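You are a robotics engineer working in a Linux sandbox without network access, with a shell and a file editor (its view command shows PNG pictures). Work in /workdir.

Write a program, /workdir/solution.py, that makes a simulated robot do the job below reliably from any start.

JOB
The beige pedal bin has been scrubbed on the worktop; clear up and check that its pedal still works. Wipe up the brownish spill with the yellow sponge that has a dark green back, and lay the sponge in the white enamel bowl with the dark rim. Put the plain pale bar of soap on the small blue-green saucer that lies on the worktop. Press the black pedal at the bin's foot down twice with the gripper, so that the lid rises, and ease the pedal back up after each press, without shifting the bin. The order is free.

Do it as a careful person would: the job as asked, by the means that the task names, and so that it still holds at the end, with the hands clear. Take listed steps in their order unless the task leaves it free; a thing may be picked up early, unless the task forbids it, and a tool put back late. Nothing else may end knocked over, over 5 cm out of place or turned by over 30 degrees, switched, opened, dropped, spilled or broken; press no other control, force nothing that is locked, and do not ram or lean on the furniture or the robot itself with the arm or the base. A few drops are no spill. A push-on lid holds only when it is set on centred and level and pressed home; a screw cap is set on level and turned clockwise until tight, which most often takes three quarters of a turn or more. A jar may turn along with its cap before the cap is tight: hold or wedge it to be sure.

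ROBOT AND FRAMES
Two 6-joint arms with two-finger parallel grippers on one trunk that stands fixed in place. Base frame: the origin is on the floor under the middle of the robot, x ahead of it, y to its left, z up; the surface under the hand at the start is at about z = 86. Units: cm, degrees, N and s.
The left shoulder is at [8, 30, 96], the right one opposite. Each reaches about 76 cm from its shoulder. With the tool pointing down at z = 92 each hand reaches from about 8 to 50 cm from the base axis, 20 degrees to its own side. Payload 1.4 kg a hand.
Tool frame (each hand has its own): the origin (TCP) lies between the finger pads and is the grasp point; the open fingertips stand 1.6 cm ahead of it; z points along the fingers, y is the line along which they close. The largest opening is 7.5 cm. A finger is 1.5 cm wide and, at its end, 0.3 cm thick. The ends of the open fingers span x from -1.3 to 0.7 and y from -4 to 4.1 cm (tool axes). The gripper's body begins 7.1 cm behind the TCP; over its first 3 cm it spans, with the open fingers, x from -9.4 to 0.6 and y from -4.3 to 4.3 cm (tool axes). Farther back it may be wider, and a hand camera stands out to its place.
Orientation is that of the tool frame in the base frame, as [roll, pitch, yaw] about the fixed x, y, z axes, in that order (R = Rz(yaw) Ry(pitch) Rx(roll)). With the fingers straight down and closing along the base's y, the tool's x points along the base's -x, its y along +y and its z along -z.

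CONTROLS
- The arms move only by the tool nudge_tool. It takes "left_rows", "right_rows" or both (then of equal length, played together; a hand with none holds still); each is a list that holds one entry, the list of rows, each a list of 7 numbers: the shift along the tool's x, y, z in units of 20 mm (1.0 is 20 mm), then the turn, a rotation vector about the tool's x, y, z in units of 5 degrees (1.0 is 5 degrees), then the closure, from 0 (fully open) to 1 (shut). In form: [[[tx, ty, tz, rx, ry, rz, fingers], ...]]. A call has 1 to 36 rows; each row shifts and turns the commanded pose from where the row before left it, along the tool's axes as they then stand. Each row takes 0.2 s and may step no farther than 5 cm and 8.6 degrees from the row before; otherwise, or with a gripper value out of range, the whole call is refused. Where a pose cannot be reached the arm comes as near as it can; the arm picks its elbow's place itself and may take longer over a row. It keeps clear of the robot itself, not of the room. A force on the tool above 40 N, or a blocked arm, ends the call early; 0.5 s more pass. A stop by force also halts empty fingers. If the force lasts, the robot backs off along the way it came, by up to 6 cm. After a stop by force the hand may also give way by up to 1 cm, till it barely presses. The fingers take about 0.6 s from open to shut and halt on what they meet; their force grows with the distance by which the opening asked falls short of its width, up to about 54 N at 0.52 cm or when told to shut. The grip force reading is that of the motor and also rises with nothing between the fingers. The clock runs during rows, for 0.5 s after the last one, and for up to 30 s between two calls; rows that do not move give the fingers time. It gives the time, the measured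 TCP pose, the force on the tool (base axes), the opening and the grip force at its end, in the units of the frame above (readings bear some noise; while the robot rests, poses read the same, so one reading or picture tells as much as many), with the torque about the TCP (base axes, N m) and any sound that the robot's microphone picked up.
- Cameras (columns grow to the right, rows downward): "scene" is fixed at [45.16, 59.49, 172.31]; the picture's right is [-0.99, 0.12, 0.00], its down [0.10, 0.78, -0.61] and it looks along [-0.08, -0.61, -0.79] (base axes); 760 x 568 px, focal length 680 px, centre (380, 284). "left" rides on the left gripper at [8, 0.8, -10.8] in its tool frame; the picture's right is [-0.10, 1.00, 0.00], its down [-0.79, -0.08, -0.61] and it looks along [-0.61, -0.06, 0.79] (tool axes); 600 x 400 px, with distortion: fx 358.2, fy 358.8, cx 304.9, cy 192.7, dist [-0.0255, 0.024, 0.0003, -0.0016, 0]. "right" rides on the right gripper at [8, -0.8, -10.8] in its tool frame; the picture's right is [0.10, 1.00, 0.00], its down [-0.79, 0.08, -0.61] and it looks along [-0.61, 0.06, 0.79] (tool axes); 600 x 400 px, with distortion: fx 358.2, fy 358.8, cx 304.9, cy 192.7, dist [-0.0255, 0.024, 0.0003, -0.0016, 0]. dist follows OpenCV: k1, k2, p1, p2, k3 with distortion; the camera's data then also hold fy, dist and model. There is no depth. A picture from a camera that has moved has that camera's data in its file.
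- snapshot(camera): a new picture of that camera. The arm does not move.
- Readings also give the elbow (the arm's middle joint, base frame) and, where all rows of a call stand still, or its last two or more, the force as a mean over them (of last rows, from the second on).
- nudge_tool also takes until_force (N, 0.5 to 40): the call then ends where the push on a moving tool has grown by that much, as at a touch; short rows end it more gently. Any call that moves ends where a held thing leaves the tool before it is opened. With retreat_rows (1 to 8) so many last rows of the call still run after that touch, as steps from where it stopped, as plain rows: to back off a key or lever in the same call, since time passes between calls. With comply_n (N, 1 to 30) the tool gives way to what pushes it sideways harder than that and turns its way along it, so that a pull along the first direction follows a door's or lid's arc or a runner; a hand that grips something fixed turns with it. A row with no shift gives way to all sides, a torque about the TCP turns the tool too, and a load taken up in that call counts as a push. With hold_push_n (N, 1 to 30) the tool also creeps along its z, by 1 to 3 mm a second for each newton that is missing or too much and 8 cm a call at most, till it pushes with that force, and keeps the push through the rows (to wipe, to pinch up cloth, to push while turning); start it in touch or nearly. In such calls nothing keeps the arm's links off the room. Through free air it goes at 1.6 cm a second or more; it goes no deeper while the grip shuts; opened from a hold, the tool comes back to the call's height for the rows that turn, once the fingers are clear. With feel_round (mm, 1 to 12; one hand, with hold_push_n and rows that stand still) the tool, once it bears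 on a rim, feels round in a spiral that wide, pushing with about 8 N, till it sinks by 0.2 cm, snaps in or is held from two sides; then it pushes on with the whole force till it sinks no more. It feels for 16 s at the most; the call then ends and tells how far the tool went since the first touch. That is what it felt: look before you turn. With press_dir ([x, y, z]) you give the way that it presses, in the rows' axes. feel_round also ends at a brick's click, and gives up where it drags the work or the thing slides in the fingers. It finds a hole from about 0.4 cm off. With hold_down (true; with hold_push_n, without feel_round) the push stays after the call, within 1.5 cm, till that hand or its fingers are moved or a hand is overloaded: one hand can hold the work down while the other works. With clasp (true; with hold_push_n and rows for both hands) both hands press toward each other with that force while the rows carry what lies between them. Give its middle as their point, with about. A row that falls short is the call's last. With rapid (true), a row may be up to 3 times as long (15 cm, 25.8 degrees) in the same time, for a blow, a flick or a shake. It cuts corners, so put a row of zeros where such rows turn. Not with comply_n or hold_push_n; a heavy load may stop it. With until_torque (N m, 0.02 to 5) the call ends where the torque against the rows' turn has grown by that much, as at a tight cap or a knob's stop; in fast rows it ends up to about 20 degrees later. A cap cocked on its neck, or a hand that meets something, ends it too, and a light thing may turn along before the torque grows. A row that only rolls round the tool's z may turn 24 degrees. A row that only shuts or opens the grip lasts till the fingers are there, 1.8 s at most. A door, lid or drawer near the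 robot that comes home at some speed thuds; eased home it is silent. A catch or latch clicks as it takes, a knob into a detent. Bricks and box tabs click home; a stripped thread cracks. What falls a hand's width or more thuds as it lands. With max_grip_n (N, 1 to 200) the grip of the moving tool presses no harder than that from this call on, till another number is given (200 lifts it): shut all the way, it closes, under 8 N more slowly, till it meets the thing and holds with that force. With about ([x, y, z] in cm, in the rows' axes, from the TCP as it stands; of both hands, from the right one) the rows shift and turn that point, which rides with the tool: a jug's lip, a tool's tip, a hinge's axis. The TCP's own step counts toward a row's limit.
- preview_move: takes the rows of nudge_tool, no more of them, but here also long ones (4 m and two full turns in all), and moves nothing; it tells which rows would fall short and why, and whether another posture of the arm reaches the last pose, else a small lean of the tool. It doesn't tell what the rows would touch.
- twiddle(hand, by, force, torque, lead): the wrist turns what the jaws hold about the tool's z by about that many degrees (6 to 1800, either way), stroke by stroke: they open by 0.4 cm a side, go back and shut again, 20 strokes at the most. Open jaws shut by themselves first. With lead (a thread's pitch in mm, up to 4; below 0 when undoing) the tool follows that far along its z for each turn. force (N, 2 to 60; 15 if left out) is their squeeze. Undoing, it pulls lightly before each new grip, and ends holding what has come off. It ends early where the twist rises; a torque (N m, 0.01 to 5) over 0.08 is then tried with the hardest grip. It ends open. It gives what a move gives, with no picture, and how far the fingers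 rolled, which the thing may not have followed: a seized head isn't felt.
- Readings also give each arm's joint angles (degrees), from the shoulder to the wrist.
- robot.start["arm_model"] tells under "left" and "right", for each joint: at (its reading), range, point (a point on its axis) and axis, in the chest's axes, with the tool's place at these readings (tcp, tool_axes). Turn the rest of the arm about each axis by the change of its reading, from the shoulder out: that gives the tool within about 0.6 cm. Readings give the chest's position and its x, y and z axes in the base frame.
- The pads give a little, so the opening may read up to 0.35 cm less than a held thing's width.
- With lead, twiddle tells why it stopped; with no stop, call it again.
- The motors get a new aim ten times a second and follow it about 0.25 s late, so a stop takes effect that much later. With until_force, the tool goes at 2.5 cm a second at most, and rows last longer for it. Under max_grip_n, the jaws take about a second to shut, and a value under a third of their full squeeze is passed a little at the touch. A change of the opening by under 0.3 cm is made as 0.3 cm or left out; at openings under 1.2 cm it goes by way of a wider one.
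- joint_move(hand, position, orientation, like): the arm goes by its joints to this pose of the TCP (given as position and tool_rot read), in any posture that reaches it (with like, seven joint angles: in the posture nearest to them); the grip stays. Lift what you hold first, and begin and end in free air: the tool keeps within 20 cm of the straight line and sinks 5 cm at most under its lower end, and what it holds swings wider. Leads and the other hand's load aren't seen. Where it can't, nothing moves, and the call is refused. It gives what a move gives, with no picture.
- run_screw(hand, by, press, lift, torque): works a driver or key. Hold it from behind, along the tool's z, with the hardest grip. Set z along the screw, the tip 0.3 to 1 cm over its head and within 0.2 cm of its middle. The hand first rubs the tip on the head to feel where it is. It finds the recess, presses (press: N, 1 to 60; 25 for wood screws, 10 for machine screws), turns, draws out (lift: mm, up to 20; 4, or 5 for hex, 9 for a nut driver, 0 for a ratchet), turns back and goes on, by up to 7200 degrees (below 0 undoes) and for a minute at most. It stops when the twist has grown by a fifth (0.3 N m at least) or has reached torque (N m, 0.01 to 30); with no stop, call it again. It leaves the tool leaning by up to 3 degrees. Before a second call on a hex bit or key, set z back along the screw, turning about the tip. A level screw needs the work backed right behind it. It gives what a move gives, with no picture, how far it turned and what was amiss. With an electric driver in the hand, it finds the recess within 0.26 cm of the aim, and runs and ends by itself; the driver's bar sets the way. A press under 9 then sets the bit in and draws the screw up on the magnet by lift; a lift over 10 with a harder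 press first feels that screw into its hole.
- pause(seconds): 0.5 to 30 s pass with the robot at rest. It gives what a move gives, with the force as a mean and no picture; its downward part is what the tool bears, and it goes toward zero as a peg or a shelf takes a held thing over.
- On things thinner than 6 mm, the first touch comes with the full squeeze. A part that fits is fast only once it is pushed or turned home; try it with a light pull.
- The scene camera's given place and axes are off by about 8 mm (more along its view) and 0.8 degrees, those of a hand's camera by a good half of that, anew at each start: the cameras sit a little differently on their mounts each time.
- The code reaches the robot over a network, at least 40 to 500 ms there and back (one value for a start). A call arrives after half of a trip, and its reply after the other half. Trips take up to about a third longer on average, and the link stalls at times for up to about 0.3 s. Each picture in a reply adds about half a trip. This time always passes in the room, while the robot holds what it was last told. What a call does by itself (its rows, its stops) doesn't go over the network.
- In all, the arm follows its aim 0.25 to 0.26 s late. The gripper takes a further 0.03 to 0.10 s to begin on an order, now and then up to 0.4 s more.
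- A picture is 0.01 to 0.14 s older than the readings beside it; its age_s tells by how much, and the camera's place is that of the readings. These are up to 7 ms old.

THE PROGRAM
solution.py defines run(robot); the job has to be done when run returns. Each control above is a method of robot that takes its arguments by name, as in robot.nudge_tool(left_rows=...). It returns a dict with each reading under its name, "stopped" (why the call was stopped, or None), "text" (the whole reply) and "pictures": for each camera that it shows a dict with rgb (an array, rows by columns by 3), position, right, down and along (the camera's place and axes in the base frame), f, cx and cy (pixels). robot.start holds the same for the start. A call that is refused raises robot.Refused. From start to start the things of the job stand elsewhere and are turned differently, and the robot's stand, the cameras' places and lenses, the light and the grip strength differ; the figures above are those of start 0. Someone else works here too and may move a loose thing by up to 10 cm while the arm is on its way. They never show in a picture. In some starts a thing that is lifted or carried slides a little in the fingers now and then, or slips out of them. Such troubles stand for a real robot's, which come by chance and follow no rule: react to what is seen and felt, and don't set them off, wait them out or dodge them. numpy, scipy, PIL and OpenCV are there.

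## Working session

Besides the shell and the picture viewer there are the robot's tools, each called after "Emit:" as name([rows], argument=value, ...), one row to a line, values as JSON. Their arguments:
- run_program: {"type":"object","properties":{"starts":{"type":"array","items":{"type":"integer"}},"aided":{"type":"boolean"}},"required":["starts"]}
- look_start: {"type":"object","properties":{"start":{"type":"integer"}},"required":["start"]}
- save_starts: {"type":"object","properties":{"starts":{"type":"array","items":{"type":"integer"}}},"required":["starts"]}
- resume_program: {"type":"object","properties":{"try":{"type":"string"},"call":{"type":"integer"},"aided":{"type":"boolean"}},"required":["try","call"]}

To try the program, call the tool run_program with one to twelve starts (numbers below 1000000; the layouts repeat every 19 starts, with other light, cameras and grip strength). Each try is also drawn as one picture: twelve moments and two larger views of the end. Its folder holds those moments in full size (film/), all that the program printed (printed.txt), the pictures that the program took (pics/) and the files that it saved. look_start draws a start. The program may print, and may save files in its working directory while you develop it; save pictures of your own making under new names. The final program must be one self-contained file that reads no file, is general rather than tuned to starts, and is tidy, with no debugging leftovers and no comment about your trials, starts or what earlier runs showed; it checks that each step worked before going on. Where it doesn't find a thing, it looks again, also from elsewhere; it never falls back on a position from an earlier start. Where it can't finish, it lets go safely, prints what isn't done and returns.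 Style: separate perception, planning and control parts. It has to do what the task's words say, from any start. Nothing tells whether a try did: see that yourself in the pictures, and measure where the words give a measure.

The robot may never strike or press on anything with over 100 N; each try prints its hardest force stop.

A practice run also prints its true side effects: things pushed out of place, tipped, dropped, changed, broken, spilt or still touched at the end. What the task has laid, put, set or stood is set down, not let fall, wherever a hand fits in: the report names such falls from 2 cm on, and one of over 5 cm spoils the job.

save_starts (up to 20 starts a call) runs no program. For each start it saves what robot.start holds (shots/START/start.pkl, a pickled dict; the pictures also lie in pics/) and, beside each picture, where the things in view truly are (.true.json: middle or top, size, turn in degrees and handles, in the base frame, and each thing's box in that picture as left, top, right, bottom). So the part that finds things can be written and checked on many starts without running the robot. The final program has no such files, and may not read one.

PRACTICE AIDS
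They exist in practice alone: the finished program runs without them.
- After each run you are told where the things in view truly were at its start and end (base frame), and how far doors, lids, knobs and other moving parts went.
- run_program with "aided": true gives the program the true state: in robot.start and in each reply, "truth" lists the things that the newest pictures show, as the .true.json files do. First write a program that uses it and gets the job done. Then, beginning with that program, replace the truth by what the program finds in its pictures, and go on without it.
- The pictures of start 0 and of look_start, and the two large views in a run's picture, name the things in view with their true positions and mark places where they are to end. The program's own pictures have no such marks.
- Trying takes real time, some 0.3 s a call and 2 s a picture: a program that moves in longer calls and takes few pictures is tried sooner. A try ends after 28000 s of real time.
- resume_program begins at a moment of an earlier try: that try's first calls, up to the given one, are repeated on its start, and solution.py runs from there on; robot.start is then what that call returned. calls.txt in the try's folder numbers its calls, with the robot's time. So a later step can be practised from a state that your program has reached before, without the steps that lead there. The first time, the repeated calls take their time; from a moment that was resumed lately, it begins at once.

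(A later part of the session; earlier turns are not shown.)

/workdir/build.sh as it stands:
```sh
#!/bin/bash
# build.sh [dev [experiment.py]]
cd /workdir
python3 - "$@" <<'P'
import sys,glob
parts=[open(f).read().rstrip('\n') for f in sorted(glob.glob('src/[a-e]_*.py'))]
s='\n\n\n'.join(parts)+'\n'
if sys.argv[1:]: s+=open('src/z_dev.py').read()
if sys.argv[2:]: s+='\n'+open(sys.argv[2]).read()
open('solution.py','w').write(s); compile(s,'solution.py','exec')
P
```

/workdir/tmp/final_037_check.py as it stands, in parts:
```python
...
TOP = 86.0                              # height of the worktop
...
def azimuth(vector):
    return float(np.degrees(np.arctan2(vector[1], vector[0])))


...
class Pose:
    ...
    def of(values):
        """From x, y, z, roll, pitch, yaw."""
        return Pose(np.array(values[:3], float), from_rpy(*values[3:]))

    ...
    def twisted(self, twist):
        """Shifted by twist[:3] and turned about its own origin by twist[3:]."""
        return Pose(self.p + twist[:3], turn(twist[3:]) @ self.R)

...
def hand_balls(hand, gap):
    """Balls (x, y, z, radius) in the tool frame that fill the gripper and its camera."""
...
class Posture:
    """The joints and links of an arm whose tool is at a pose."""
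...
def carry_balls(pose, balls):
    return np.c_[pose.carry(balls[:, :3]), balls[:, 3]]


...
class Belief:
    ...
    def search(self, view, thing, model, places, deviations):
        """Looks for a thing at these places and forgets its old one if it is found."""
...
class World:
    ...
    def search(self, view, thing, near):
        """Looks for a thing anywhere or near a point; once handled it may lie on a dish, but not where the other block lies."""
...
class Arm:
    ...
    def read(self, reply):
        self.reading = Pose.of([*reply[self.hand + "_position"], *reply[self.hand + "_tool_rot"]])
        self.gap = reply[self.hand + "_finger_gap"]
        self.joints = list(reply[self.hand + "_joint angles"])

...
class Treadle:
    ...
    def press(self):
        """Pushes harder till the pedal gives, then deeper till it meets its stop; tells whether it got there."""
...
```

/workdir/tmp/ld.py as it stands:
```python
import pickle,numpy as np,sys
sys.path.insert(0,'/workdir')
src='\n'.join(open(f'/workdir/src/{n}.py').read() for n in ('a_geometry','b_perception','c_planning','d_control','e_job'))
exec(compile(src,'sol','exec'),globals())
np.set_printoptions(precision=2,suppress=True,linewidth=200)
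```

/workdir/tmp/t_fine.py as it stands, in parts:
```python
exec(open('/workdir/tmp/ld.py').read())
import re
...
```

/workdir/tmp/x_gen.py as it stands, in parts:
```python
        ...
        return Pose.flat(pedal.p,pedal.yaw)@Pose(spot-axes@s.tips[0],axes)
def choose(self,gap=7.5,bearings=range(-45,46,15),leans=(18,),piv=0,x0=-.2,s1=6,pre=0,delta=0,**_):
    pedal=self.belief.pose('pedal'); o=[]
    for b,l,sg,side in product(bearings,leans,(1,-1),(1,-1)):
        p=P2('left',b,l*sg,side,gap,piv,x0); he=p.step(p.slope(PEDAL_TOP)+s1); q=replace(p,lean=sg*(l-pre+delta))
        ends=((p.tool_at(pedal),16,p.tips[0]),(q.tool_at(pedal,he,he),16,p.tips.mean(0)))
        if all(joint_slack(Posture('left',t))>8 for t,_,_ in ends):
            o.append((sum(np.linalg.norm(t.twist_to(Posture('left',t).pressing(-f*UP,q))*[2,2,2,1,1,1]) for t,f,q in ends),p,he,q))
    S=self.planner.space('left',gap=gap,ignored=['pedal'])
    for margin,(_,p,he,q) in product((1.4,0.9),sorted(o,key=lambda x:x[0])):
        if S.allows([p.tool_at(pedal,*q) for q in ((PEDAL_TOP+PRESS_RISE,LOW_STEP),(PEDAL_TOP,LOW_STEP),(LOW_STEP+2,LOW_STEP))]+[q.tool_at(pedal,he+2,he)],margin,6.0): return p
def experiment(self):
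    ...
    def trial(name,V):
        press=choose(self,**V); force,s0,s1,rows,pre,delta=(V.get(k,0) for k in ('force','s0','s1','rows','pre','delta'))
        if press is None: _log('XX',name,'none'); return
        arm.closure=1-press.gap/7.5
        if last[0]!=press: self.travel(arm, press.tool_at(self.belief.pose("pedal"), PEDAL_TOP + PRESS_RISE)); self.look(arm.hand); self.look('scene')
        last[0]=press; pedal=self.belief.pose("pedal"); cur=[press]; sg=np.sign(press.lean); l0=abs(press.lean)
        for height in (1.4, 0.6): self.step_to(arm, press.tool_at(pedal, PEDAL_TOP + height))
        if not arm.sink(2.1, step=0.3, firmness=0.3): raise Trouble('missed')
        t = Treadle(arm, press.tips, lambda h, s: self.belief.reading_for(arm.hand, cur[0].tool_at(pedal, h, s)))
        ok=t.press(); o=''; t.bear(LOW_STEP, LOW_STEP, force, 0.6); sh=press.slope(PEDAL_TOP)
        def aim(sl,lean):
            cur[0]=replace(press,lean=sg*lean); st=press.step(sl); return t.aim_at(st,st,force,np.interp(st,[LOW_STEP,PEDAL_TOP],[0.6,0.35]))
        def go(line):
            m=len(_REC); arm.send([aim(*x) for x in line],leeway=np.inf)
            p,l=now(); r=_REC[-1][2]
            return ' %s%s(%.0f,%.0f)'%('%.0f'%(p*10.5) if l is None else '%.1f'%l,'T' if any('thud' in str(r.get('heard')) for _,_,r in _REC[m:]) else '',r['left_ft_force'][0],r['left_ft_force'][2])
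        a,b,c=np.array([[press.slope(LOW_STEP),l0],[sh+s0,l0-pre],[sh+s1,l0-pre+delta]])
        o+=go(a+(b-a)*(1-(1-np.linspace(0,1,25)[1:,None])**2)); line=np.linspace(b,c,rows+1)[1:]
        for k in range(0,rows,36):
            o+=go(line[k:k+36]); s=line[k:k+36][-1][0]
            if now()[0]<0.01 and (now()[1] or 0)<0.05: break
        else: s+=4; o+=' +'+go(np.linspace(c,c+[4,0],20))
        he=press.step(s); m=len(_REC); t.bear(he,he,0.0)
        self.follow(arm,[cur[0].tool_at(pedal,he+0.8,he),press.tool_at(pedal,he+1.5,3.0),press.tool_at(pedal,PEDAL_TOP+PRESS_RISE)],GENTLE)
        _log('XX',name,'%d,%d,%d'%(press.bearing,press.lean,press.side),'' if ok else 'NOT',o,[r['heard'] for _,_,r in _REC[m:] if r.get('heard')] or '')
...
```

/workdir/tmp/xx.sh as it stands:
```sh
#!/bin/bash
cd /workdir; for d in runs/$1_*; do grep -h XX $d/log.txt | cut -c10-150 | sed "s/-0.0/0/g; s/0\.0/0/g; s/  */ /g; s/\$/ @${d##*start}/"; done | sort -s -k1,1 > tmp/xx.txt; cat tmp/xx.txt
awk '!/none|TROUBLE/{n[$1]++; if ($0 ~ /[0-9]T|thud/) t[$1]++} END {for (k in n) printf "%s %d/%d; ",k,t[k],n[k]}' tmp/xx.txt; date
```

Emit:
run_program(starts=[38,1,21,3,5,25,8,14], aided=true)

```text
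start 38: the program ran to its end; ended at 166 s after 101 calls; force stops 0; side effects: sponge was laid on the spill, not wiped over it; picture: runs/046_start38/film.png
truly, at the start (base frame, cm): sponge middle [39.4, -17.9, 87.6]; corn basin middle [68.3, -24.9, 88.8], turned -4.0 degrees; olive soap bar middle [34.8, 9.3, 87.7], turned 176.0 degrees; saucer middle [57.6, 2.6, 86.6], turned 4.0 degrees; pedal middle [50.0, 30.0, 89.9], turned to -0.0 degrees (shut 0.0, open 6.0); garlic middle [50.0, -40.0, 88.1], turned -90.0 degrees; utensil drawer middle [50.4, 38.7, 70.8], slid to 0.0 (shut 0.0, open 35.1); towel drawer middle [50.5, -9.4, 70.9], slid to 0.0 (shut 0.0, open 35.1); pedal bin middle [65.0, 30.0, 103.2], turned -90.0 degrees
truly, at the end (base frame, cm): sponge middle [39.4, -17.9, 87.6]; corn basin middle [68.3, -24.9, 88.8], turned -4.0 degrees; olive soap bar middle [34.8, 9.3, 87.7], turned 176.0 degrees; saucer middle [57.6, 2.6, 86.6], turned 4.0 degrees; pedal middle [50.0, 30.0, 89.9], turned to -0.0 degrees (shut 0.0, open 6.0); pedal bin middle [65.0, 30.0, 103.2], turned -90.0 degrees; pedal bin lid middle [64.9, 30.0, 122.3], turned to -0.0 degrees (shut 0.0, open 94.0); garlic middle [50.0, -40.0, 88.1], turned -90.0 degrees
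truly, parts that move: pedal turns from 0 (shut) to 6 (open) degrees: -0 at the start, -0 to 6.5 on the way, -0 at the end; utensil drawer slides from 0 (shut) to 351 (open) mm: 0 at the start, 0 to 0 on the way, 0 at the end; towel drawer slides from 0 (shut) to 351 (open) mm: 0 at the start, 0 to 0 on the way, 0 at the end; pedal bin lid turns from 0 (shut) to 94 (open) degrees: -0 at the start, -0 to 33.5 on the way, -0 at the end; odds drawer slides from 0 (shut) to 351 (open) mm: 0 at the start, 0 to 0 on the way, 0 at the end
cpu 6 heard ['click', 'click', 'click', 'thud'] ['163.1 XX pull TROUBLE  stopped in row 24 (left hand): the arm was blocked (ha']

start 1: the program ran to its end; ended at 172 s after 103 calls; force stops 0; side effects: sponge was laid on the spill, not wiped over it; picture: runs/046_start1/film.png
truly, at the start (base frame, cm): sponge middle [45.8, -20.3, 87.6]; corn basin middle [71.3, -12.1, 88.8], turned -145.0 degrees; olive soap bar middle [47.5, 15.6, 87.7], turned -50.0 degrees; saucer middle [64.9, 11.6, 86.6], turned 152.0 degrees; pedal middle [50.0, 35.0, 89.9], turned to -0.0 degrees (shut 0.0, open 6.0); garlic middle [50.0, -35.0, 88.1], turned -90.0 degrees; odds drawer middle [50.5, -50.0, 70.8], slid to 0.0 (shut 0.0, open 35.1); utensil drawer middle [50.4, 43.7, 70.8], slid to 0.0 (shut 0.0, open 35.1); towel drawer middle [50.5, -4.4, 70.9], slid to 0.0 (shut 0.0, open 35.1); pedal bin middle [65.0, 35.0, 103.2], turned -90.0 degrees
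truly, at the end (base frame, cm): sponge middle [45.8, -20.3, 87.6]; corn basin middle [71.3, -12.1, 88.8], turned -145.0 degrees; olive soap bar middle [47.5, 15.6, 87.7], turned -50.0 degrees; saucer middle [64.9, 11.6, 86.6], turned 152.0 degrees; pedal middle [50.0, 35.0, 89.9], turned to -0.0 degrees (shut 0.0, open 6.0); pedal bin middle [65.0, 35.0, 103.2], turned -90.0 degrees; utensil drawer middle [50.4, 43.7, 70.8], slid to 0.0 (shut 0.0, open 35.1); pedal bin lid middle [64.9, 35.0, 122.3], turned to -0.0 degrees (shut 0.0, open 94.0); garlic middle [50.0, -35.0, 88.1], turned -90.0 degrees
truly, parts that move: pedal turns from 0 (shut) to 6 (open) degrees: -0 at the start, -0 to 6.5 on the way, -0 at the end; odds drawer slides from 0 (shut) to 351 (open) mm: 0 at the start, 0 to 0 on the way, 0 at the end; utensil drawer slides from 0 (shut) to 351 (open) mm: 0 at the start, 0 to 0 on the way, 0 at the end; towel drawer slides from 0 (shut) to 351 (open) mm: 0 at the start, 0 to 0 on the way, 0 at the end; pedal bin lid turns from 0 (shut) to 94 (open) degrees: -0 at the start, -0 to 26.4 on the way, -0 at the end
cpu 6 heard ['click', 'click', 'click', 'thud'] []

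start 21: the program ran to its end; ended at 175 s after 94 calls; force stops 0; side effects: sponge was laid on the spill, not wiped over it; picture: runs/046_start21/film.png
truly, at the start (base frame, cm): sponge middle [45.7, -22.1, 87.6]; corn basin middle [79.0, -17.4, 88.8], turned 89.0 degrees; olive soap bar middle [50.4, 8.1, 87.7], turned -119.0 degrees; saucer middle [65.4, 3.5, 86.6], turned 79.0 degrees; pedal middle [55.0, 30.0, 89.9], turned to -0.0 degrees (shut 0.0, open 6.0); garlic middle [55.0, -40.0, 88.1], turned -90.0 degrees; towel drawer middle [55.5, -9.4, 70.9], slid to 0.0 (shut 0.0, open 35.1); odds drawer middle [55.5, -55.0, 70.8], slid to 0.0 (shut 0.0, open 35.1); utensil drawer middle [55.4, 38.7, 70.8], slid to 0.0 (shut 0.0, open 35.1)
truly, at the end (base frame, cm): sponge middle [45.7, -22.1, 87.6]; corn basin middle [79.0, -17.4, 88.8], turned 89.0 degrees; olive soap bar middle [50.4, 8.1, 87.7], turned -119.0 degrees; saucer middle [65.4, 3.5, 86.6], turned 79.0 degrees; pedal middle [55.0, 30.0, 89.9], turned to -0.0 degrees (shut 0.0, open 6.0); pedal bin middle [70.0, 30.0, 103.2], turned -90.0 degrees; utensil drawer middle [55.4, 38.7, 70.8], slid to 0.0 (shut 0.0, open 35.1); pedal bin lid middle [69.9, 30.0, 122.3], turned to -0.0 degrees (shut 0.0, open 94.0); garlic middle [55.0, -40.0, 88.1], turned -90.0 degrees
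truly, parts that move: pedal turns from 0 (shut) to 6 (open) degrees: -0 at the start, -0 to 6.5 on the way, -0 at the end; towel drawer slides from 0 (shut) to 351 (open) mm: 0 at the start, 0 to 0 on the way, 0 at the end; odds drawer slides from 0 (shut) to 351 (open) mm: 0 at the start, 0 to 0 on the way, 0 at the end; utensil drawer slides from 0 (shut) to 351 (open) mm: 0 at the start, 0 to 0 on the way, 0 at the end; pedal bin lid turns from 0 (shut) to 94 (open) degrees: -0 at the start, -0 to 38.3 on the way, -0 at the end
cpu 6 heard ['click', 'click', 'thud', 'click', 'thud'] ['137.7 XX firm TROUBLE  stopped in row 36 (left hand): the arm was blocked (ha', '171.6 XX pull TROUBLE  stopped in row 24 (left hand): the arm was blocked (ha']

start 3: the program ran to its end; ended at 186 s after 110 calls; force stops 0; side effects: sponge was laid on the spill, not wiped over it; picture: runs/046_start3/film.png
truly, at the start (base frame, cm): sponge middle [38.7, -20.5, 87.6]; corn basin middle [79.0, -24.7, 88.8], turned 128.0 degrees; olive soap bar middle [47.9, -5.1, 87.7], turned -118.0 degrees; saucer middle [61.3, -4.3, 86.6], turned 86.0 degrees; pedal middle [55.0, 20.0, 89.9], turned to -0.0 degrees (shut 0.0, open 6.0); garlic middle [55.0, -50.0, 88.1], turned -90.0 degrees; towel drawer middle [55.5, -19.4, 70.9], slid to 0.0 (shut 0.0, open 35.1); utensil drawer middle [55.4, 28.7, 70.8], slid to 0.0 (shut 0.0, open 35.1); odds drawer middle [55.5, -65.0, 70.8], slid to 0.0 (shut 0.0, open 35.1)
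truly, at the end (base frame, cm): sponge middle [38.7, -20.5, 87.6]; corn basin middle [79.0, -24.7, 88.8], turned 128.0 degrees; olive soap bar middle [47.9, -5.1, 87.7], turned -118.0 degrees; saucer middle [61.3, -4.3, 86.6], turned 86.0 degrees; pedal middle [55.0, 20.0, 89.9], turned to -0.0 degrees (shut 0.0, open 6.0); pedal bin middle [70.0, 20.0, 103.2], turned -90.0 degrees; utensil drawer middle [55.4, 28.7, 70.8], slid to 0.0 (shut 0.0, open 35.1); pedal bin lid middle [69.9, 20.0, 122.3], turned to -0.0 degrees (shut 0.0, open 94.0); garlic middle [55.0, -50.0, 88.1], turned -90.0 degrees
truly, parts that move: pedal turns from 0 (shut) to 6 (open) degrees: -0 at the start, -0 to 6.5 on the way, -0 at the end; towel drawer slides from 0 (shut) to 351 (open) mm: 0 at the start, 0 to 0 on the way, 0 at the end; utensil drawer slides from 0 (shut) to 351 (open) mm: 0 at the start, 0 to 0 on the way, 0 at the end; odds drawer slides from 0 (shut) to 351 (open) mm: 0 at the start, 0 to 0 on the way, 0 at the end; pedal bin lid turns from 0 (shut) to 94 (open) degrees: -0 at the start, -0 to 35.2 on the way, -0 at the end
cpu 7 heard ['click', 'click', 'click'] []

start 5: the program ran to its end; ended at 171 s after 102 calls; force stops 0; side effects: sponge was laid on the spill, not wiped over it; picture: runs/046_start5/film.png
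truly, at the start (base frame, cm): sponge middle [46.3, -31.4, 87.6]; corn basin middle [69.4, -19.2, 88.8], turned 72.0 degrees; olive soap bar middle [48.7, 3.6, 87.7], turned -1.0 degrees; saucer middle [61.6, 1.3, 86.6], turned -175.0 degrees; pedal middle [55.0, 25.0, 89.9], turned to -0.0 degrees (shut 0.0, open 6.0); garlic middle [55.0, -45.0, 88.1], turned -90.0 degrees; towel drawer middle [55.5, -14.4, 70.9], slid to 0.0 (shut 0.0, open 35.1); utensil drawer middle [55.4, 33.7, 70.8], slid to 0.0 (shut 0.0, open 35.1); odds drawer middle [55.5, -60.0, 70.8], slid to 0.0 (shut 0.0, open 35.1)
truly, at the end (base frame, cm): sponge middle [46.3, -31.4, 87.6]; corn basin middle [69.4, -19.2, 88.8], turned 72.0 degrees; olive soap bar middle [48.7, 3.6, 87.7], turned -1.0 degrees; saucer middle [61.6, 1.3, 86.6], turned -175.0 degrees; pedal middle [55.0, 25.0, 89.9], turned to -0.0 degrees (shut 0.0, open 6.0); pedal bin middle [70.0, 25.0, 103.2], turned -90.0 degrees; utensil drawer middle [55.4, 33.7, 70.8], slid to 0.0 (shut 0.0, open 35.1); pedal bin lid middle [69.9, 25.0, 122.3], turned to -0.0 degrees (shut 0.0, open 94.0); garlic middle [55.0, -45.0, 88.1], turned -90.0 degrees
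truly, parts that move: pedal turns from 0 (shut) to 6 (open) degrees: -0 at the start, -0 to 6.5 on the way, -0 at the end; towel drawer slides from 0 (shut) to 351 (open) mm: 0 at the start, 0 to 0 on the way, 0 at the end; utensil drawer slides from 0 (shut) to 351 (open) mm: 0 at the start, 0 to 0 on the way, 0 at the end; odds drawer slides from 0 (shut) to 351 (open) mm: 0 at the start, 0 to 0 on the way, 0 at the end; pedal bin lid turns from 0 (shut) to 94 (open) degrees: -0 at the start, -0 to 31.8 on the way, -0 at the end
cpu 6 heard ['click', 'click', 'click', 'thud'] ['168.4 XX pull TROUBLE  stopped in row 24 (left hand): the arm was blocked (ha']

start 25: the program ran to its end; ended at 168 s after 104 calls; force stops 0; side effects: sponge was laid on the spill, not wiped over it; picture: runs/046_start25/film.png
truly, at the start (base frame, cm): sponge middle [39.3, -3.2, 87.6]; corn basin middle [64.9, -11.2, 88.8], turned -9.0 degrees; olive soap bar middle [46.0, 19.2, 87.7], turned 97.0 degrees; saucer middle [73.7, 18.5, 86.6], turned -150.0 degrees; pedal middle [50.0, 45.0, 89.9], turned to -0.0 degrees (shut 0.0, open 6.0); garlic middle [50.0, -25.0, 88.1], turned -90.0 degrees; pedal bin middle [65.0, 45.0, 103.2], turned -90.0 degrees; utensil drawer middle [50.4, 53.7, 70.8], slid to 0.0 (shut 0.0, open 35.1); filter jug middle [73.0, -58.9, 98.3], turned -90.0 degrees; pedal bin lid middle [64.9, 45.0, 122.3], turned to -0.0 degrees (shut 0.0, open 94.0)
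truly, at the end (base frame, cm): sponge middle [39.3, -3.2, 87.6]; corn basin middle [64.9, -11.2, 88.8], turned -9.0 degrees; olive soap bar middle [46.0, 19.2, 87.7], turned 97.0 degrees; saucer middle [73.7, 18.5, 86.6], turned -150.0 degrees; pedal middle [50.0, 45.0, 89.9], turned to -0.0 degrees (shut 0.0, open 6.0); pedal bin middle [65.0, 45.0, 103.2], turned -90.0 degrees; utensil drawer middle [50.4, 53.7, 70.8], slid to 0.0 (shut 0.0, open 35.1); pedal bin lid middle [64.9, 45.0, 122.3], turned to -0.0 degrees (shut 0.0, open 94.0)
truly, parts that move: pedal turns from 0 (shut) to 6 (open) degrees: -0 at the start, -0 to 6.5 on the way, -0 at the end; utensil drawer slides from 0 (shut) to 351 (open) mm: 0 at the start, 0 to 0 on the way, 0 at the end; pedal bin lid turns from 0 (shut) to 94 (open) degrees: -0 at the start, -0 to 34.2 on the way, -0 at the end; towel drawer slides from 0 (shut) to 351 (open) mm: 0 at the start, 0 to 0 on the way, 0 at the end
cpu 6 heard ['click', 'thud', 'click', 'click'] []

start 8: the program ran to its end; ended at 206 s after 101 calls; force stops 0; side effects: sponge was laid on the spill, not wiped over it; picture: runs/046_start8/film.png
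truly, at the start (base frame, cm): sponge middle [41.7, -38.8, 87.6]; corn basin middle [71.0, -35.8, 88.8], turned 62.0 degrees; olive soap bar middle [51.5, -6.0, 87.7], turned 64.0 degrees; saucer middle [69.1, -9.0, 86.6], turned 3.0 degrees; pedal middle [50.0, 15.0, 89.9], turned to -0.0 degrees (shut 0.0, open 6.0); utensil drawer middle [50.4, 23.7, 70.8], slid to 0.0 (shut 0.0, open 35.1); garlic middle [50.0, -55.0, 88.1], turned -90.0 degrees; pedal bin middle [65.0, 15.0, 103.2], turned -90.0 degrees; odds drawer middle [50.5, -70.0, 70.8], slid to 0.0 (shut 0.0, open 35.1); pedal bin lid middle [64.9, 15.0, 122.3], turned to -0.0 degrees (shut 0.0, open 94.0)
truly, at the end (base frame, cm): sponge middle [41.7, -38.8, 87.6]; corn basin middle [71.0, -35.8, 88.8], turned 62.0 degrees; olive soap bar middle [51.5, -6.0, 87.7], turned 64.0 degrees; saucer middle [69.1, -9.0, 86.6], turned 3.0 degrees; pedal middle [50.0, 15.0, 89.9], turned to -0.0 degrees (shut 0.0, open 6.0); pedal bin middle [65.0, 15.0, 103.2], turned -90.0 degrees; utensil drawer middle [50.4, 23.7, 70.8], slid to 0.0 (shut 0.0, open 35.1); pedal bin lid middle [64.9, 15.0, 122.3], turned to -0.0 degrees (shut 0.0, open 94.0); garlic middle [50.0, -55.0, 88.1], turned -90.0 degrees
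truly, parts that move: pedal turns from 0 (shut) to 6 (open) degrees: -0 at the start, -0 to 6.5 on the way, -0 at the end; utensil drawer slides from 0 (shut) to 351 (open) mm: 0 at the start, 0 to 0 on the way, 0 at the end; odds drawer slides from 0 (shut) to 351 (open) mm: 0 at the start, 0 to 0 on the way, 0 at the end; pedal bin lid turns from 0 (shut) to 94 (open) degrees: -0 at the start, -0 to 25.5 on the way, -0 at the end; towel drawer slides from 0 (shut) to 351 (open) mm: 0 at the start, 0 to 0 on the way, 0 at the end
cpu 6 heard ['click', 'thud', 'click', 'click'] []

start 14: the program ran to its end; ended at 188 s after 101 calls; force stops 0; side effects: sponge was laid on the spill, not wiped over it; picture: runs/046_start14/film.png
truly, at the start (base frame, cm): sponge middle [42.3, -2.9, 87.6]; corn basin middle [70.2, -7.4, 88.8], turned 6.0 degrees; olive soap bar middle [46.9, 23.5, 87.7], turned 161.0 degrees; saucer middle [78.1, 24.5, 86.6], turned -49.0 degrees; pedal middle [55.0, 50.0, 89.9], turned to -0.0 degrees (shut 0.0, open 6.0); garlic middle [55.0, -20.0, 88.1], turned -90.0 degrees; odds drawer middle [55.5, -35.0, 70.8], slid to 0.0 (shut 0.0, open 35.1); towel drawer middle [55.5, 10.6, 70.9], slid to 0.0 (shut 0.0, open 35.1); pedal bin middle [70.0, 50.0, 103.2], turned -90.0 degrees; utensil drawer middle [55.4, 58.7, 70.8], slid to 0.0 (shut 0.0, open 35.1)
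truly, at the end (base frame, cm): sponge middle [42.3, -2.9, 87.6]; corn basin middle [70.2, -7.4, 88.8], turned 6.0 degrees; olive soap bar middle [46.9, 23.5, 87.7], turned 161.0 degrees; saucer middle [78.1, 24.5, 86.6], turned -49.0 degrees; pedal middle [55.0, 50.0, 89.9], turned to -0.0 degrees (shut 0.0, open 6.0); pedal bin middle [70.0, 50.0, 103.2], turned -90.0 degrees; utensil drawer middle [55.4, 58.7, 70.8], slid to 0.0 (shut 0.0, open 35.1); pedal bin lid middle [69.9, 50.0, 122.3], turned to -0.0 degrees (shut 0.0, open 94.0)
truly, parts that move: pedal turns from 0 (shut) to 6 (open) degrees: -0 at the start, -0 to 6.5 on the way, -0 at the end; odds drawer slides from 0 (shut) to 351 (open) mm: 0 at the start, 0 to 0 on the way, 0 at the end; towel drawer slides from 0 (shut) to 351 (open) mm: 0 at the start, 0 to 0 on the way, 0 at the end; utensil drawer slides from 0 (shut) to 351 (open) mm: 0 at the start, 0 to 0 on the way, 0 at the end; pedal bin lid turns from 0 (shut) to 94 (open) degrees: -0 at the start, -0 to 36.5 on the way, -0 at the end
cpu 7 heard ['click', 'thud', 'click', 'click'] []
```

```bash
cd /workdir; tmp/xx.sh 046
```

```text
firm 0,-18,-1 11.8(-7,21) 3.4(-6,19) 0(-6,21)  @1
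firm 15,-18,-1 14.1(-5,18) 5.6(-4,18) 0(-3,18)  @14
firm TROUBLE stopped in row 36 (left hand): the arm was blocked (ha @21
firm 15,-18,-1 12.7(-8,22) 3.8(-6,18) 0(-3,18)  @25
firm 0,18,1 14.9(-8,22) 6.7(-8,25) 0(-9,24)  @3
firm -15,18,1 8.7(-12,25) 0.4(-8,20) 0(-8,24)  @38
firm 0,18,1 10.7(-8,23) 1.7(-7,21) 0(-8,23)  @5
firm -15,18,1 12.1(-8,20) 3.1(-7,21) 0(-8,22)  @8
pull 15,-18,-1 12.2(-4,19) 4.4(-4,19) 0T(-0,18)  @1
pull 15,-12,-1 12.4(-2,18) 4.0(-4,20) 0(-5,21)  @14
pull TROUBLE stopped in row 24 (left hand): the arm was blocked (ha @21
pull 15,-18,-1 11.5(-6,23) 3.0(-7,24) 0(-10,28)  @25
pull -15,18,1 13.6(-7,23) 4.9(-7,23) 0(-8,26)  @3
pull TROUBLE stopped in row 24 (left hand): the arm was blocked (ha @38
pull TROUBLE stopped in row 24 (left hand): the arm was blocked (ha @5
pull -15,18,1 10.5(-4,22) 3.0(-3,21) 0(-6,25)  @8
side none @1
side none @14
side none @21
side none @25
side none @3
side none @38
side none @5
side none @8
sidesweep none @1
sidesweep none @14
sidesweep none @21
sidesweep none @25
sidesweep none @3
sidesweep none @38
sidesweep none @5
sidesweep none @8
sweep 0,-24,-1 9.8(-3,18) 0(-7,25)  @1
sweep 30,-24,-1 14.0(-4,19) 0T(-5,26)  @14
sweep 0,24,1 6.4(-2,17) 0(-9,25)  @21
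sweep 15,-24,-1 10.8(-4,19) 0T(-6,26)  @25
sweep -15,24,1 14.5(-3,15) 0(-5,23)  @3
sweep 0,24,1 8.4(-4,18) 0(-9,29)  @38
sweep 0,-24,-1 7.7(-3,18) 0(-8,26)  @5
sweep -15,24,1 9.6(-4,17) 0T(-5,26)  @8
pull 1/5; sweep 3/8; firm 0/7; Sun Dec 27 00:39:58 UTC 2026
```

```bash
cd /workdir; export OMP_NUM_THREADS=1; cat > tmp/t_blk.py <<'E'
exec(open('/workdir/tmp/ld.py').read())
import glob,re
rows=[]
for d in sorted(glob.glob('runs/04[2356]_*')):
    L=[l for l in open(d+'/log.txt') if re.search(r'#\d+ l n',l)]
    for i,l in enumerate(L):
        m=re.search(r'#(\d+) l n(\d+) (\[.*?\]) lag (\[.*?\]) (\[.*?\]) f (\[.*?\])',l)
        n,lag,rot,f=int(m[2]),eval(m[4]),eval(m[5]),eval(m[6])
        blk='blocked' in l
        if blk: 
            print('BLOCK',d[5:],re.sub(r' gap.*','',l.strip())); print('   prev',re.sub(r' gap.*','',L[i-1].strip()))
        elif 'limit' not in l: rows.append((np.linalg.norm(lag),np.linalg.norm(rot),n,f[2],d[5:],m[1]))
print([('%.1f %.1f n%d f%.0f'%r[:4]) for r in sorted(rows)[-8:]]); print([('%.1f %.1f n%d f%.0f'%r[:4]) for r in sorted(rows,key=lambda r:r[1])[-8:]])
E
python3 tmp/t_blk.py | sed 's/, /,/g'; grep -h -m1 -o "stopped in row.*" runs/046_start21/log.txt | cut -c1-400 | head -1
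```

```text
BLOCK 043_start4 422.5   #259 l n23 [51.13,27.49,88.32] lag [6.1,0.06,8.92] [1.8,-21.8,-1.9] f [0.7,0.4,0.0]
   prev 416.7   #258 l n20 [51.23,27.74,88.09] lag [5.28,-0.24,7.03] [-3.3,-16.7,-1.4] f [-4.1,2.0,14.5]
BLOCK 045_start21 184.8   #92 l n36 [52.23,31.91,89.03] lag [6.04,0.03,9.42] [0.2,-22.2,1.7] f [0.4,0.4,-0.7]
   prev 176.2   #91 l n26 [51.6,31.86,87.88] lag [5.31,0.07,7.97] [1.6,-18.1,1.7] f [-8.2,0.5,15.6]
BLOCK 045_start5 200.1   #118 l n36 [52.12,27.38,88.45] lag [6.06,-1.27,8.58] [-0.6,-19.7,1.2] f [-0.1,0.6,-0.4]
   prev 191.8   #117 l n26 [51.54,27.36,87.71] lag [5.42,-1.21,7.52] [-0.6,-16.5,1.1] f [-3.8,0.0,12.7]
BLOCK 046_start21 137.7   #70 l n36 [51.0,32.29,88.84] lag [8.28,-0.14,10.63] [2.9,-26.0,0.6] f [-0.2,-0.2,0.3]
   prev 129.1   #69 l n24 [50.4,32.19,87.89] lag [7.36,-0.05,9.06] [3.4,-21.5,0.4] f [-7.6,-2.4,19.0]
BLOCK 046_start21 171.6   #92 l n24 [51.65,32.45,88.82] lag [10.11,0.22,11.76] [4.2,-29.6,1.2] f [-1.3,0.7,3.1]
   prev 165.4   #91 l n3 [52.72,31.82,88.3] lag [4.95,1.44,7.97] [6.4,-14.9,1.2] f [-6.2,-0.7,21.1]
BLOCK 046_start38 163.1   #99 l n24 [46.96,32.7,88.85] lag [9.88,0.09,11.18] [4.2,-29.2,1.2] f [-1.1,-0.4,2.3]
   prev 157.0   #98 l n2 [47.88,32.14,88.08] lag [4.77,1.28,7.05] [6.0,-14.5,0.7] f [-5.0,-0.4,21.8]
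BLOCK 046_start5 168.4   #100 l n24 [51.82,27.76,88.65] lag [9.56,-0.99,10.89] [1.4,-27.6,1.5] f [-2.8,-1.7,2.3]
   prev 162.5   #99 l n2 [52.8,27.28,88.17] lag [4.79,0.77,7.12] [5.2,-14.2,0.4] f [-5.4,-0.2,19.0]
['12.9 25.6 n36 f20','13.0 23.9 n24 f23','13.0 23.8 n36 f20','13.1 26.3 n36 f24','13.1 24.1 n36 f20','13.3 24.5 n36 f21','13.4 24.9 n36 f23','13.6 26.1 n36 f26']
['12.2 24.0 n24 f25','13.1 24.1 n36 f20','12.2 24.4 n36 f18','13.3 24.5 n36 f21','13.4 24.9 n36 f23','12.9 25.6 n36 f20','13.6 26.1 n36 f26','13.1 26.3 n36 f24']
stopped in row 36 (left hand): the arm was blocked (hand on something outside); the commanded pose is now the measured one']
```

```bash
cd /workdir; export OMP_NUM_THREADS=1; cat > tmp/t_blk2.py <<'E'
exec(open('/workdir/tmp/ld.py').read())
import glob,re
ok=[];bl=[]
for d in sorted(glob.glob('runs/04[2356]_*')):
    rec=pickle.load(open(d+'/rec.pkl','rb')); prev=None
    for l in open(d+'/log.txt'):
        m=re.search(r'#(\d+) l n(\d+) (\[.*?\]) lag (\[.*?\]) (\[.*?\]) f (\[.*?\])',l)
        if not m or 'limit' in l: continue
        r=rec[int(m[1])][2]; P=Pose.of([*r['left_position'],*r['left_tool_rot']]); aim=P.twisted(-np.r_[eval(m[4]),eval(m[5])])
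        J=Posture('left',P).joints; A=Posture('left',aim).joints; B=carry_balls(P,hand_balls('left',r['left_finger_gap'])); B=B[np.linalg.norm(B[:,:3]-P.p,axis=1)>6]
        row=(A-J,J,(B[:,2]-B[:,3]-TOP).min(),d[5:]+'#'+m[1],r['time']-rec[int(m[1])-1][2]['time']-.2*int(m[2]),prev); prev=A-J
        if 'blocked' in l: bl.append(row)
        elif int(m[2])>=20 and np.abs(A-J).max()>12: ok.append(row)
f=lambda r:print(r[0].round(1),r[1].round(),'fl %.1f'%r[2],r[3],'dt %.1f'%r[4],r[5].round(1))
for r in bl: f(r)
print('ok',len(ok),np.abs([r[0] for r in ok]).max(0),'fl',np.percentile([r[2] for r in ok],[0,10,50]),'dt',np.percentile([r[4] for r in ok],[0,50,100]))
for r in sorted(ok,key=lambda r:-r[0][3])[:5]: f(r)
E
python3 tmp/t_blk2.py
```

```text
Traceback (most recent call last):
  File "/workdir/tmp/t_blk2.py", line 11, in <module>
    row=(A-J,J,(B[:,2]-B[:,3]-TOP).min(),d[5:]+'#'+m[1],r['time']-rec[int(m[1])-1][2]['time']-.2*int(m[2]),prev); prev=A-J
                                                                  ~~~~~~~~~~~~~~~~~~~^^^^^^^^
KeyError: 'time'
```

```bash
cd /workdir; export OMP_NUM_THREADS=1; sed -i "s/rec\[int(m\[1\])-1\]\[2\]\['time'\]/rec[int(m[1])-1][2].get('time',np.nan)/; s/np.percentile(\[r\[4\]/np.nanpercentile([r[4]/" tmp/t_blk2.py; python3 tmp/t_blk2.py
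```

```text
[ 0.2  3.4  3.  15.4  1.7 -0.5] [  6.  22. 143. -50. -11. -88.] fl 0.0 043_start4#259 dt 1.2 [-0.8  4.1  2.1 10.2  5.8  1.4]
[ 0.   4.5  2.2 15.6 -3.5 -1.5] [ -8.  21. 138. -39.  15.  94.] fl 0.6 045_start21#92 dt 1.4 [ 0.4  4.4  2.3 11.3 -4.6 -1.5]
[ 1.6  3.7  3.6 12.3 -4.4 -0.7] [-13.  20. 136. -34.  12.  90.] fl 0.7 045_start5#118 dt 1.1 [ 1.5  4.1  3.5  8.7 -3.8 -0.1]
[ 0.7  5.5  3.3 17.3 -5.6 -3.2] [ -8.  18. 137. -29.  15.  96.] fl 0.7 046_start21#70 dt 1.4 [ 0.8  5.5  3.4 12.5 -5.9 -2.6]
[ 0.6  6.4  4.3 18.8 -7.7 -3.4] [ -8.  18. 132. -21.  17.  97.] fl 0.9 046_start21#92 dt 1.4 [ 0.1  6.6  4.1  2.9 -8.8  0.6]
[ 1.   6.7  4.1 18.2 -7.9 -3.2] [ -9.  10. 144. -24.  16.  95.] fl 1.0 046_start38#99 dt 1.3 [ 0.2  6.8  3.2  3.3 -8.4  0.1]
[ 0.8  5.2  5.3 16.7 -8.3 -3.1] [-16.  20. 129. -18.  21.  90.] fl 1.0 046_start5#100 dt 1.1 [ 0.4  5.4  4.2  2.8 -8.7  0.2]
ok 55 [ 2.83  7.09  4.71 17.    8.76  3.32] fl [-1.05 -0.74 -0.37] dt [0.6 0.7 0.9]
[-0.1  6.5  2.8 17.  -3.4 -1.5] [ -7.  14. 153. -47.  12.  91.] fl -0.6 046_start38#75 dt 0.7 [ 0.7  6.   3.1 16.3 -6.2 -3. ]
[ 0.7  6.   3.1 16.3 -6.2 -3. ] [ -9.  12. 149. -35.  14.  93.] fl -0.3 046_start38#74 dt 0.7 [ 0.9  6.4  2.9 14.  -7.2 -2.8]
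[ 0.4  4.1  2.1 15.5  0.8 -2.4] [  6.  27. 146. -63. -11. -86.] fl -0.7 043_start4#306 dt 0.6 [-0.7  4.6  2.1 10.8  5.1  1.6]
[ 0.6  4.4  1.9 15.4  0.5 -2.5] [  6.  27. 146. -63. -11. -87.] fl -0.7 043_start4#346 dt 0.6 [-0.8  4.6  2.1 10.7  5.8  1.5]
[ 1.7  6.9  4.1 15.2 -6.2 -1.8] [-26.  21. 137. -38.  27.  86.] fl 1.2 046_start3#108 dt 0.6 [ 2.   6.8  4.5 13.5 -7.6 -2.2]
```

```bash
cd /workdir; export OMP_NUM_THREADS=1; grep -h -o "blocked ([a-z ]*)" runs/*/log.txt | sort | uniq -c; python3 - <<'E'
exec(open('/workdir/tmp/ld.py').read())
for d,ns in (('046_start21',(69,70,91,92)),('046_start38',(73,74,75,98,99)),('046_start5',(100,)),('045_start5',(117,118)),('046_start3',(82,83,84))):
    rec=pickle.load(open('runs/'+d+'/rec.pkl','rb'))
    for n in ns:
        r=rec[n][2]; P=Pose.of([*r['left_position'],*r['left_tool_rot']]); y=P.R[:,1]*np.sign(P.R[2,1]); s=np.arcsin(y[2])
        T={t['name']:t for t in r['truth']}
        print(d,n,'slope %.0f lean %.0f bearing %.0f'%(np.degrees(s),np.degrees(np.arcsin(P.R[2,0]/np.cos(s))),azimuth(y)),r['left_position'],'ped',T['pedal']['now'],r['left_finger_gap'],r.get('heard'),'BLOCK' if r['stopped'] else '')
E
```

```text
     13 blocked (hand on something outside)
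046_start21 69 slope 44 lean 21 bearing -16 [50.4, 32.19, 87.89] ped 1.2 4.95 None 
046_start21 70 slope 52 lean 22 bearing -17 [51.0, 32.29, 88.84] ped -0.0 4.89 thud BLOCK
046_start21 91 slope 10 lean 20 bearing -15 [52.72, 31.82, 88.3] ped 6.5 4.89 None 
046_start21 92 slope 48 lean 24 bearing -18 [51.65, 32.45, 88.82] ped 0.0 4.92 thud BLOCK
046_start38 73 slope 47 lean 19 bearing -14 [46.0, 32.44, 87.56] ped 0.8 4.94 None 
046_start38 74 slope 53 lean 19 bearing -14 [46.14, 32.44, 87.56] ped 0.0 4.95 None 
046_start38 75 slope 59 lean 14 bearing -10 [45.96, 32.47, 87.38] ped -0.0 4.74 None 
046_start38 98 slope 11 lean 18 bearing -13 [47.88, 32.14, 88.08] ped 6.5 4.89 None 
046_start38 99 slope 49 lean 22 bearing -16 [46.96, 32.7, 88.85] ped -0.0 4.9 thud BLOCK
046_start5 100 slope 49 lean 21 bearing -15 [51.82, 27.76, 88.65] ped 0.0 4.9 thud BLOCK
045_start5 117 slope 51 lean 11 bearing -12 [51.54, 27.36, 87.71] ped 0.7 4.66 None 
045_start5 118 slope 57 lean 12 bearing -13 [52.12, 27.38, 88.45] ped -0.0 4.6 thud BLOCKTraceback (most recent call last):
  File "<stdin>", line 5, in <module>
KeyError: 'left_position'
```

```bash
cd /workdir; python3 - <<'E'
import pickle
rec=pickle.load(open('runs/046_start21/rec.pkl','rb')); rows=rec[70][1]['left_rows'][0]
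print(rec[70][2]['text'][-420:])
open('solution.py','w').write(f'''ROWS={rows}
def run(robot):
    for k in range(0,36,3):
        r=robot.nudge_tool(left_rows=[ROWS[k:k+3]]); print(k,r['left_position'],r['left_tool_rot'],r['left_ft_force'],r['stopped'])
        if r['stopped']: break
    else:
        for k in range(6):
            r=robot.nudge_tool(left_rows=[ROWS[-3:]]); print(k,r['left_position'],r['left_tool_rot'],r['left_ft_force'],r['stopped'])
            if r['stopped']: break
''')
E
```

```text
e: 0.1
right_joint angles: [-70.3, -17.4, 0.0, 112.0, 61.6, 89.1, 1.3]
right_elbow: [3.99, -24.49, 121.19]
left joints allow a turn about the tool's z of: [20.0, -220.0]
chest position: [-0.01, 0.0, 96.01]
chest axes: [[1.0, 0.0, 0.0], [0.0, 1.0, 0.0], [0.0, 0.0, 1.0]]
heard: thud
stops so far: 1
stopped in row 36 (left hand): the arm was blocked (hand on something outside); the commanded pose is now the measured one
```

Emit:
resume_program(try="046_start21", call=69)

```text
start 21: the program ran to its end; ended at 133 s after 2 calls; force stops 0; side effects: bin pedal is still touched; sponge was laid on the spill, not wiped over it; picture: runs/047_start21/film.png
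truly, at the start (base frame, cm): sponge middle [45.7, -22.1, 87.6]; corn basin middle [79.0, -17.4, 88.8], turned 89.0 degrees; olive soap bar middle [50.4, 8.1, 87.7], turned -119.0 degrees; saucer middle [65.4, 3.5, 86.6], turned 79.0 degrees; pedal middle [55.0, 30.0, 89.9], turned to -0.0 degrees (shut 0.0, open 6.0); garlic middle [55.0, -40.0, 88.1], turned -90.0 degrees; towel drawer middle [55.5, -9.4, 70.9], slid to 0.0 (shut 0.0, open 35.1); odds drawer middle [55.5, -55.0, 70.8], slid to 0.0 (shut 0.0, open 35.1); utensil drawer middle [55.4, 38.7, 70.8], slid to 0.0 (shut 0.0, open 35.1)
truly, at the end (base frame, cm): sponge middle [45.7, -22.1, 87.6]; corn basin middle [79.0, -17.4, 88.8], turned 89.0 degrees; olive soap bar middle [50.4, 8.1, 87.7], turned -119.0 degrees; saucer middle [65.4, 3.5, 86.6], turned 79.0 degrees; pedal middle [55.0, 30.0, 89.9], turned to 0.0 degrees (shut 0.0, open 6.0); pedal bin middle [70.0, 30.0, 103.2], turned -90.0 degrees; utensil drawer middle [55.4, 38.7, 70.8], slid to 0.0 (shut 0.0, open 35.1); pedal bin lid middle [69.9, 30.0, 122.3], turned to -0.0 degrees (shut 0.0, open 94.0); garlic middle [55.0, -40.0, 88.1], turned -90.0 degrees
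truly, parts that move: pedal turns from 0 (shut) to 6 (open) degrees: -0 at the start, -0 to 6.5 on the way, 0 at the end; towel drawer slides from 0 (shut) to 351 (open) mm: 0 at the start, 0 to 0 on the way, 0 at the end; odds drawer slides from 0 (shut) to 351 (open) mm: 0 at the start, 0 to 0 on the way, 0 at the end; utensil drawer slides from 0 (shut) to 351 (open) mm: 0 at the start, 0 to 0 on the way, 0 at the end; pedal bin lid turns from 0 (shut) to 94 (open) degrees: -0 at the start, -0 to 29.2 on the way, -0 at the end
0 [50.39, 32.19, 87.88] [133.8, -14.7, 88.8] [-7.5, -3.6, 19.2] None
3 [51.12, 32.4, 89.14] [129.9, -15.5, 90.5] [-1.2, -0.5, 0.7] stopped in row 3 (left hand): the arm was blocked (hand on something outside); the commanded pose is now the measured one
```

```bash
cd /workdir; ls runs/047_start21/* | tr '\n' ' '; python3 -c "
from PIL import Image
im=Image.open('runs/047_start21/film.png'); print(im.size); w,h=im.size; im.crop((0,int(h*.55),w,h)).save('tmp/v.png')"
```

```text
runs/047_start21/calls.txt runs/047_start21/film.png runs/047_start21/printed.txt runs/047_start21/solution.py  runs/047_start21/film: 00_0s.png 01_14s.png 02_27s.png 03_36s.png 04_47s.png 05_60s.png 06_71s.png 07_85s.png 08_99s.png 09_104s.png 10_118s.png 11_133s.png (1280, 1000)
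```

View /workdir/tmp/v.png

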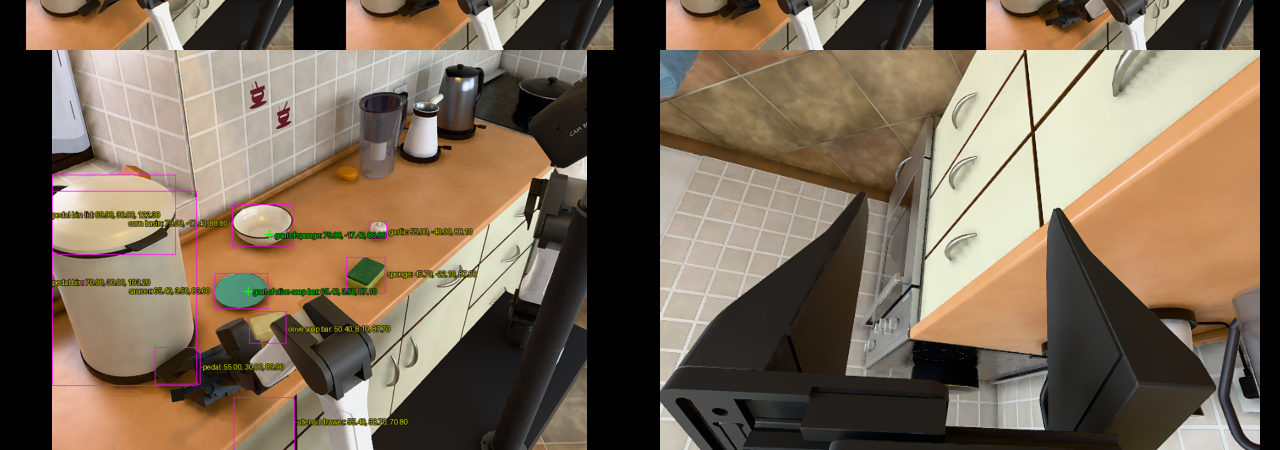

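```bash
cd /workdir; python3 - <<'E'
s=open('tmp/x_gen.py').read()
s=s.replace("s1=6,pre=0,delta=0,**_):","s1=6,pre=0,delta=0,end=None,**_):").replace("q=replace(p,lean=sg*(l-pre+delta))","q=replace(p,lean=sg*(l-pre+delta if end is None else end))")
s=s.replace("l0=abs(press.lean)\n","l0=abs(press.lean); pre=l0-V['end'] if 'end' in V else pre\n")
open('tmp/x_gen.py','w').write(s)
E
cat tmp/x_gen.py > tmp/x_now.py; cat >> tmp/x_now.py <<'E'
F=dict(gap=4.9,leans=(12,18,24),force=15.5,piv=-5,s0=-5.4,s1=5.4,rows=72,end=3)
TRIALS=[('firm',F),('f14',{**F,'force':14}),('quick',{**F,'rows':36}),('f17',{**F,'force':17})]
E
./build.sh dev tmp/x_now.py
```

```text
(no output)
```

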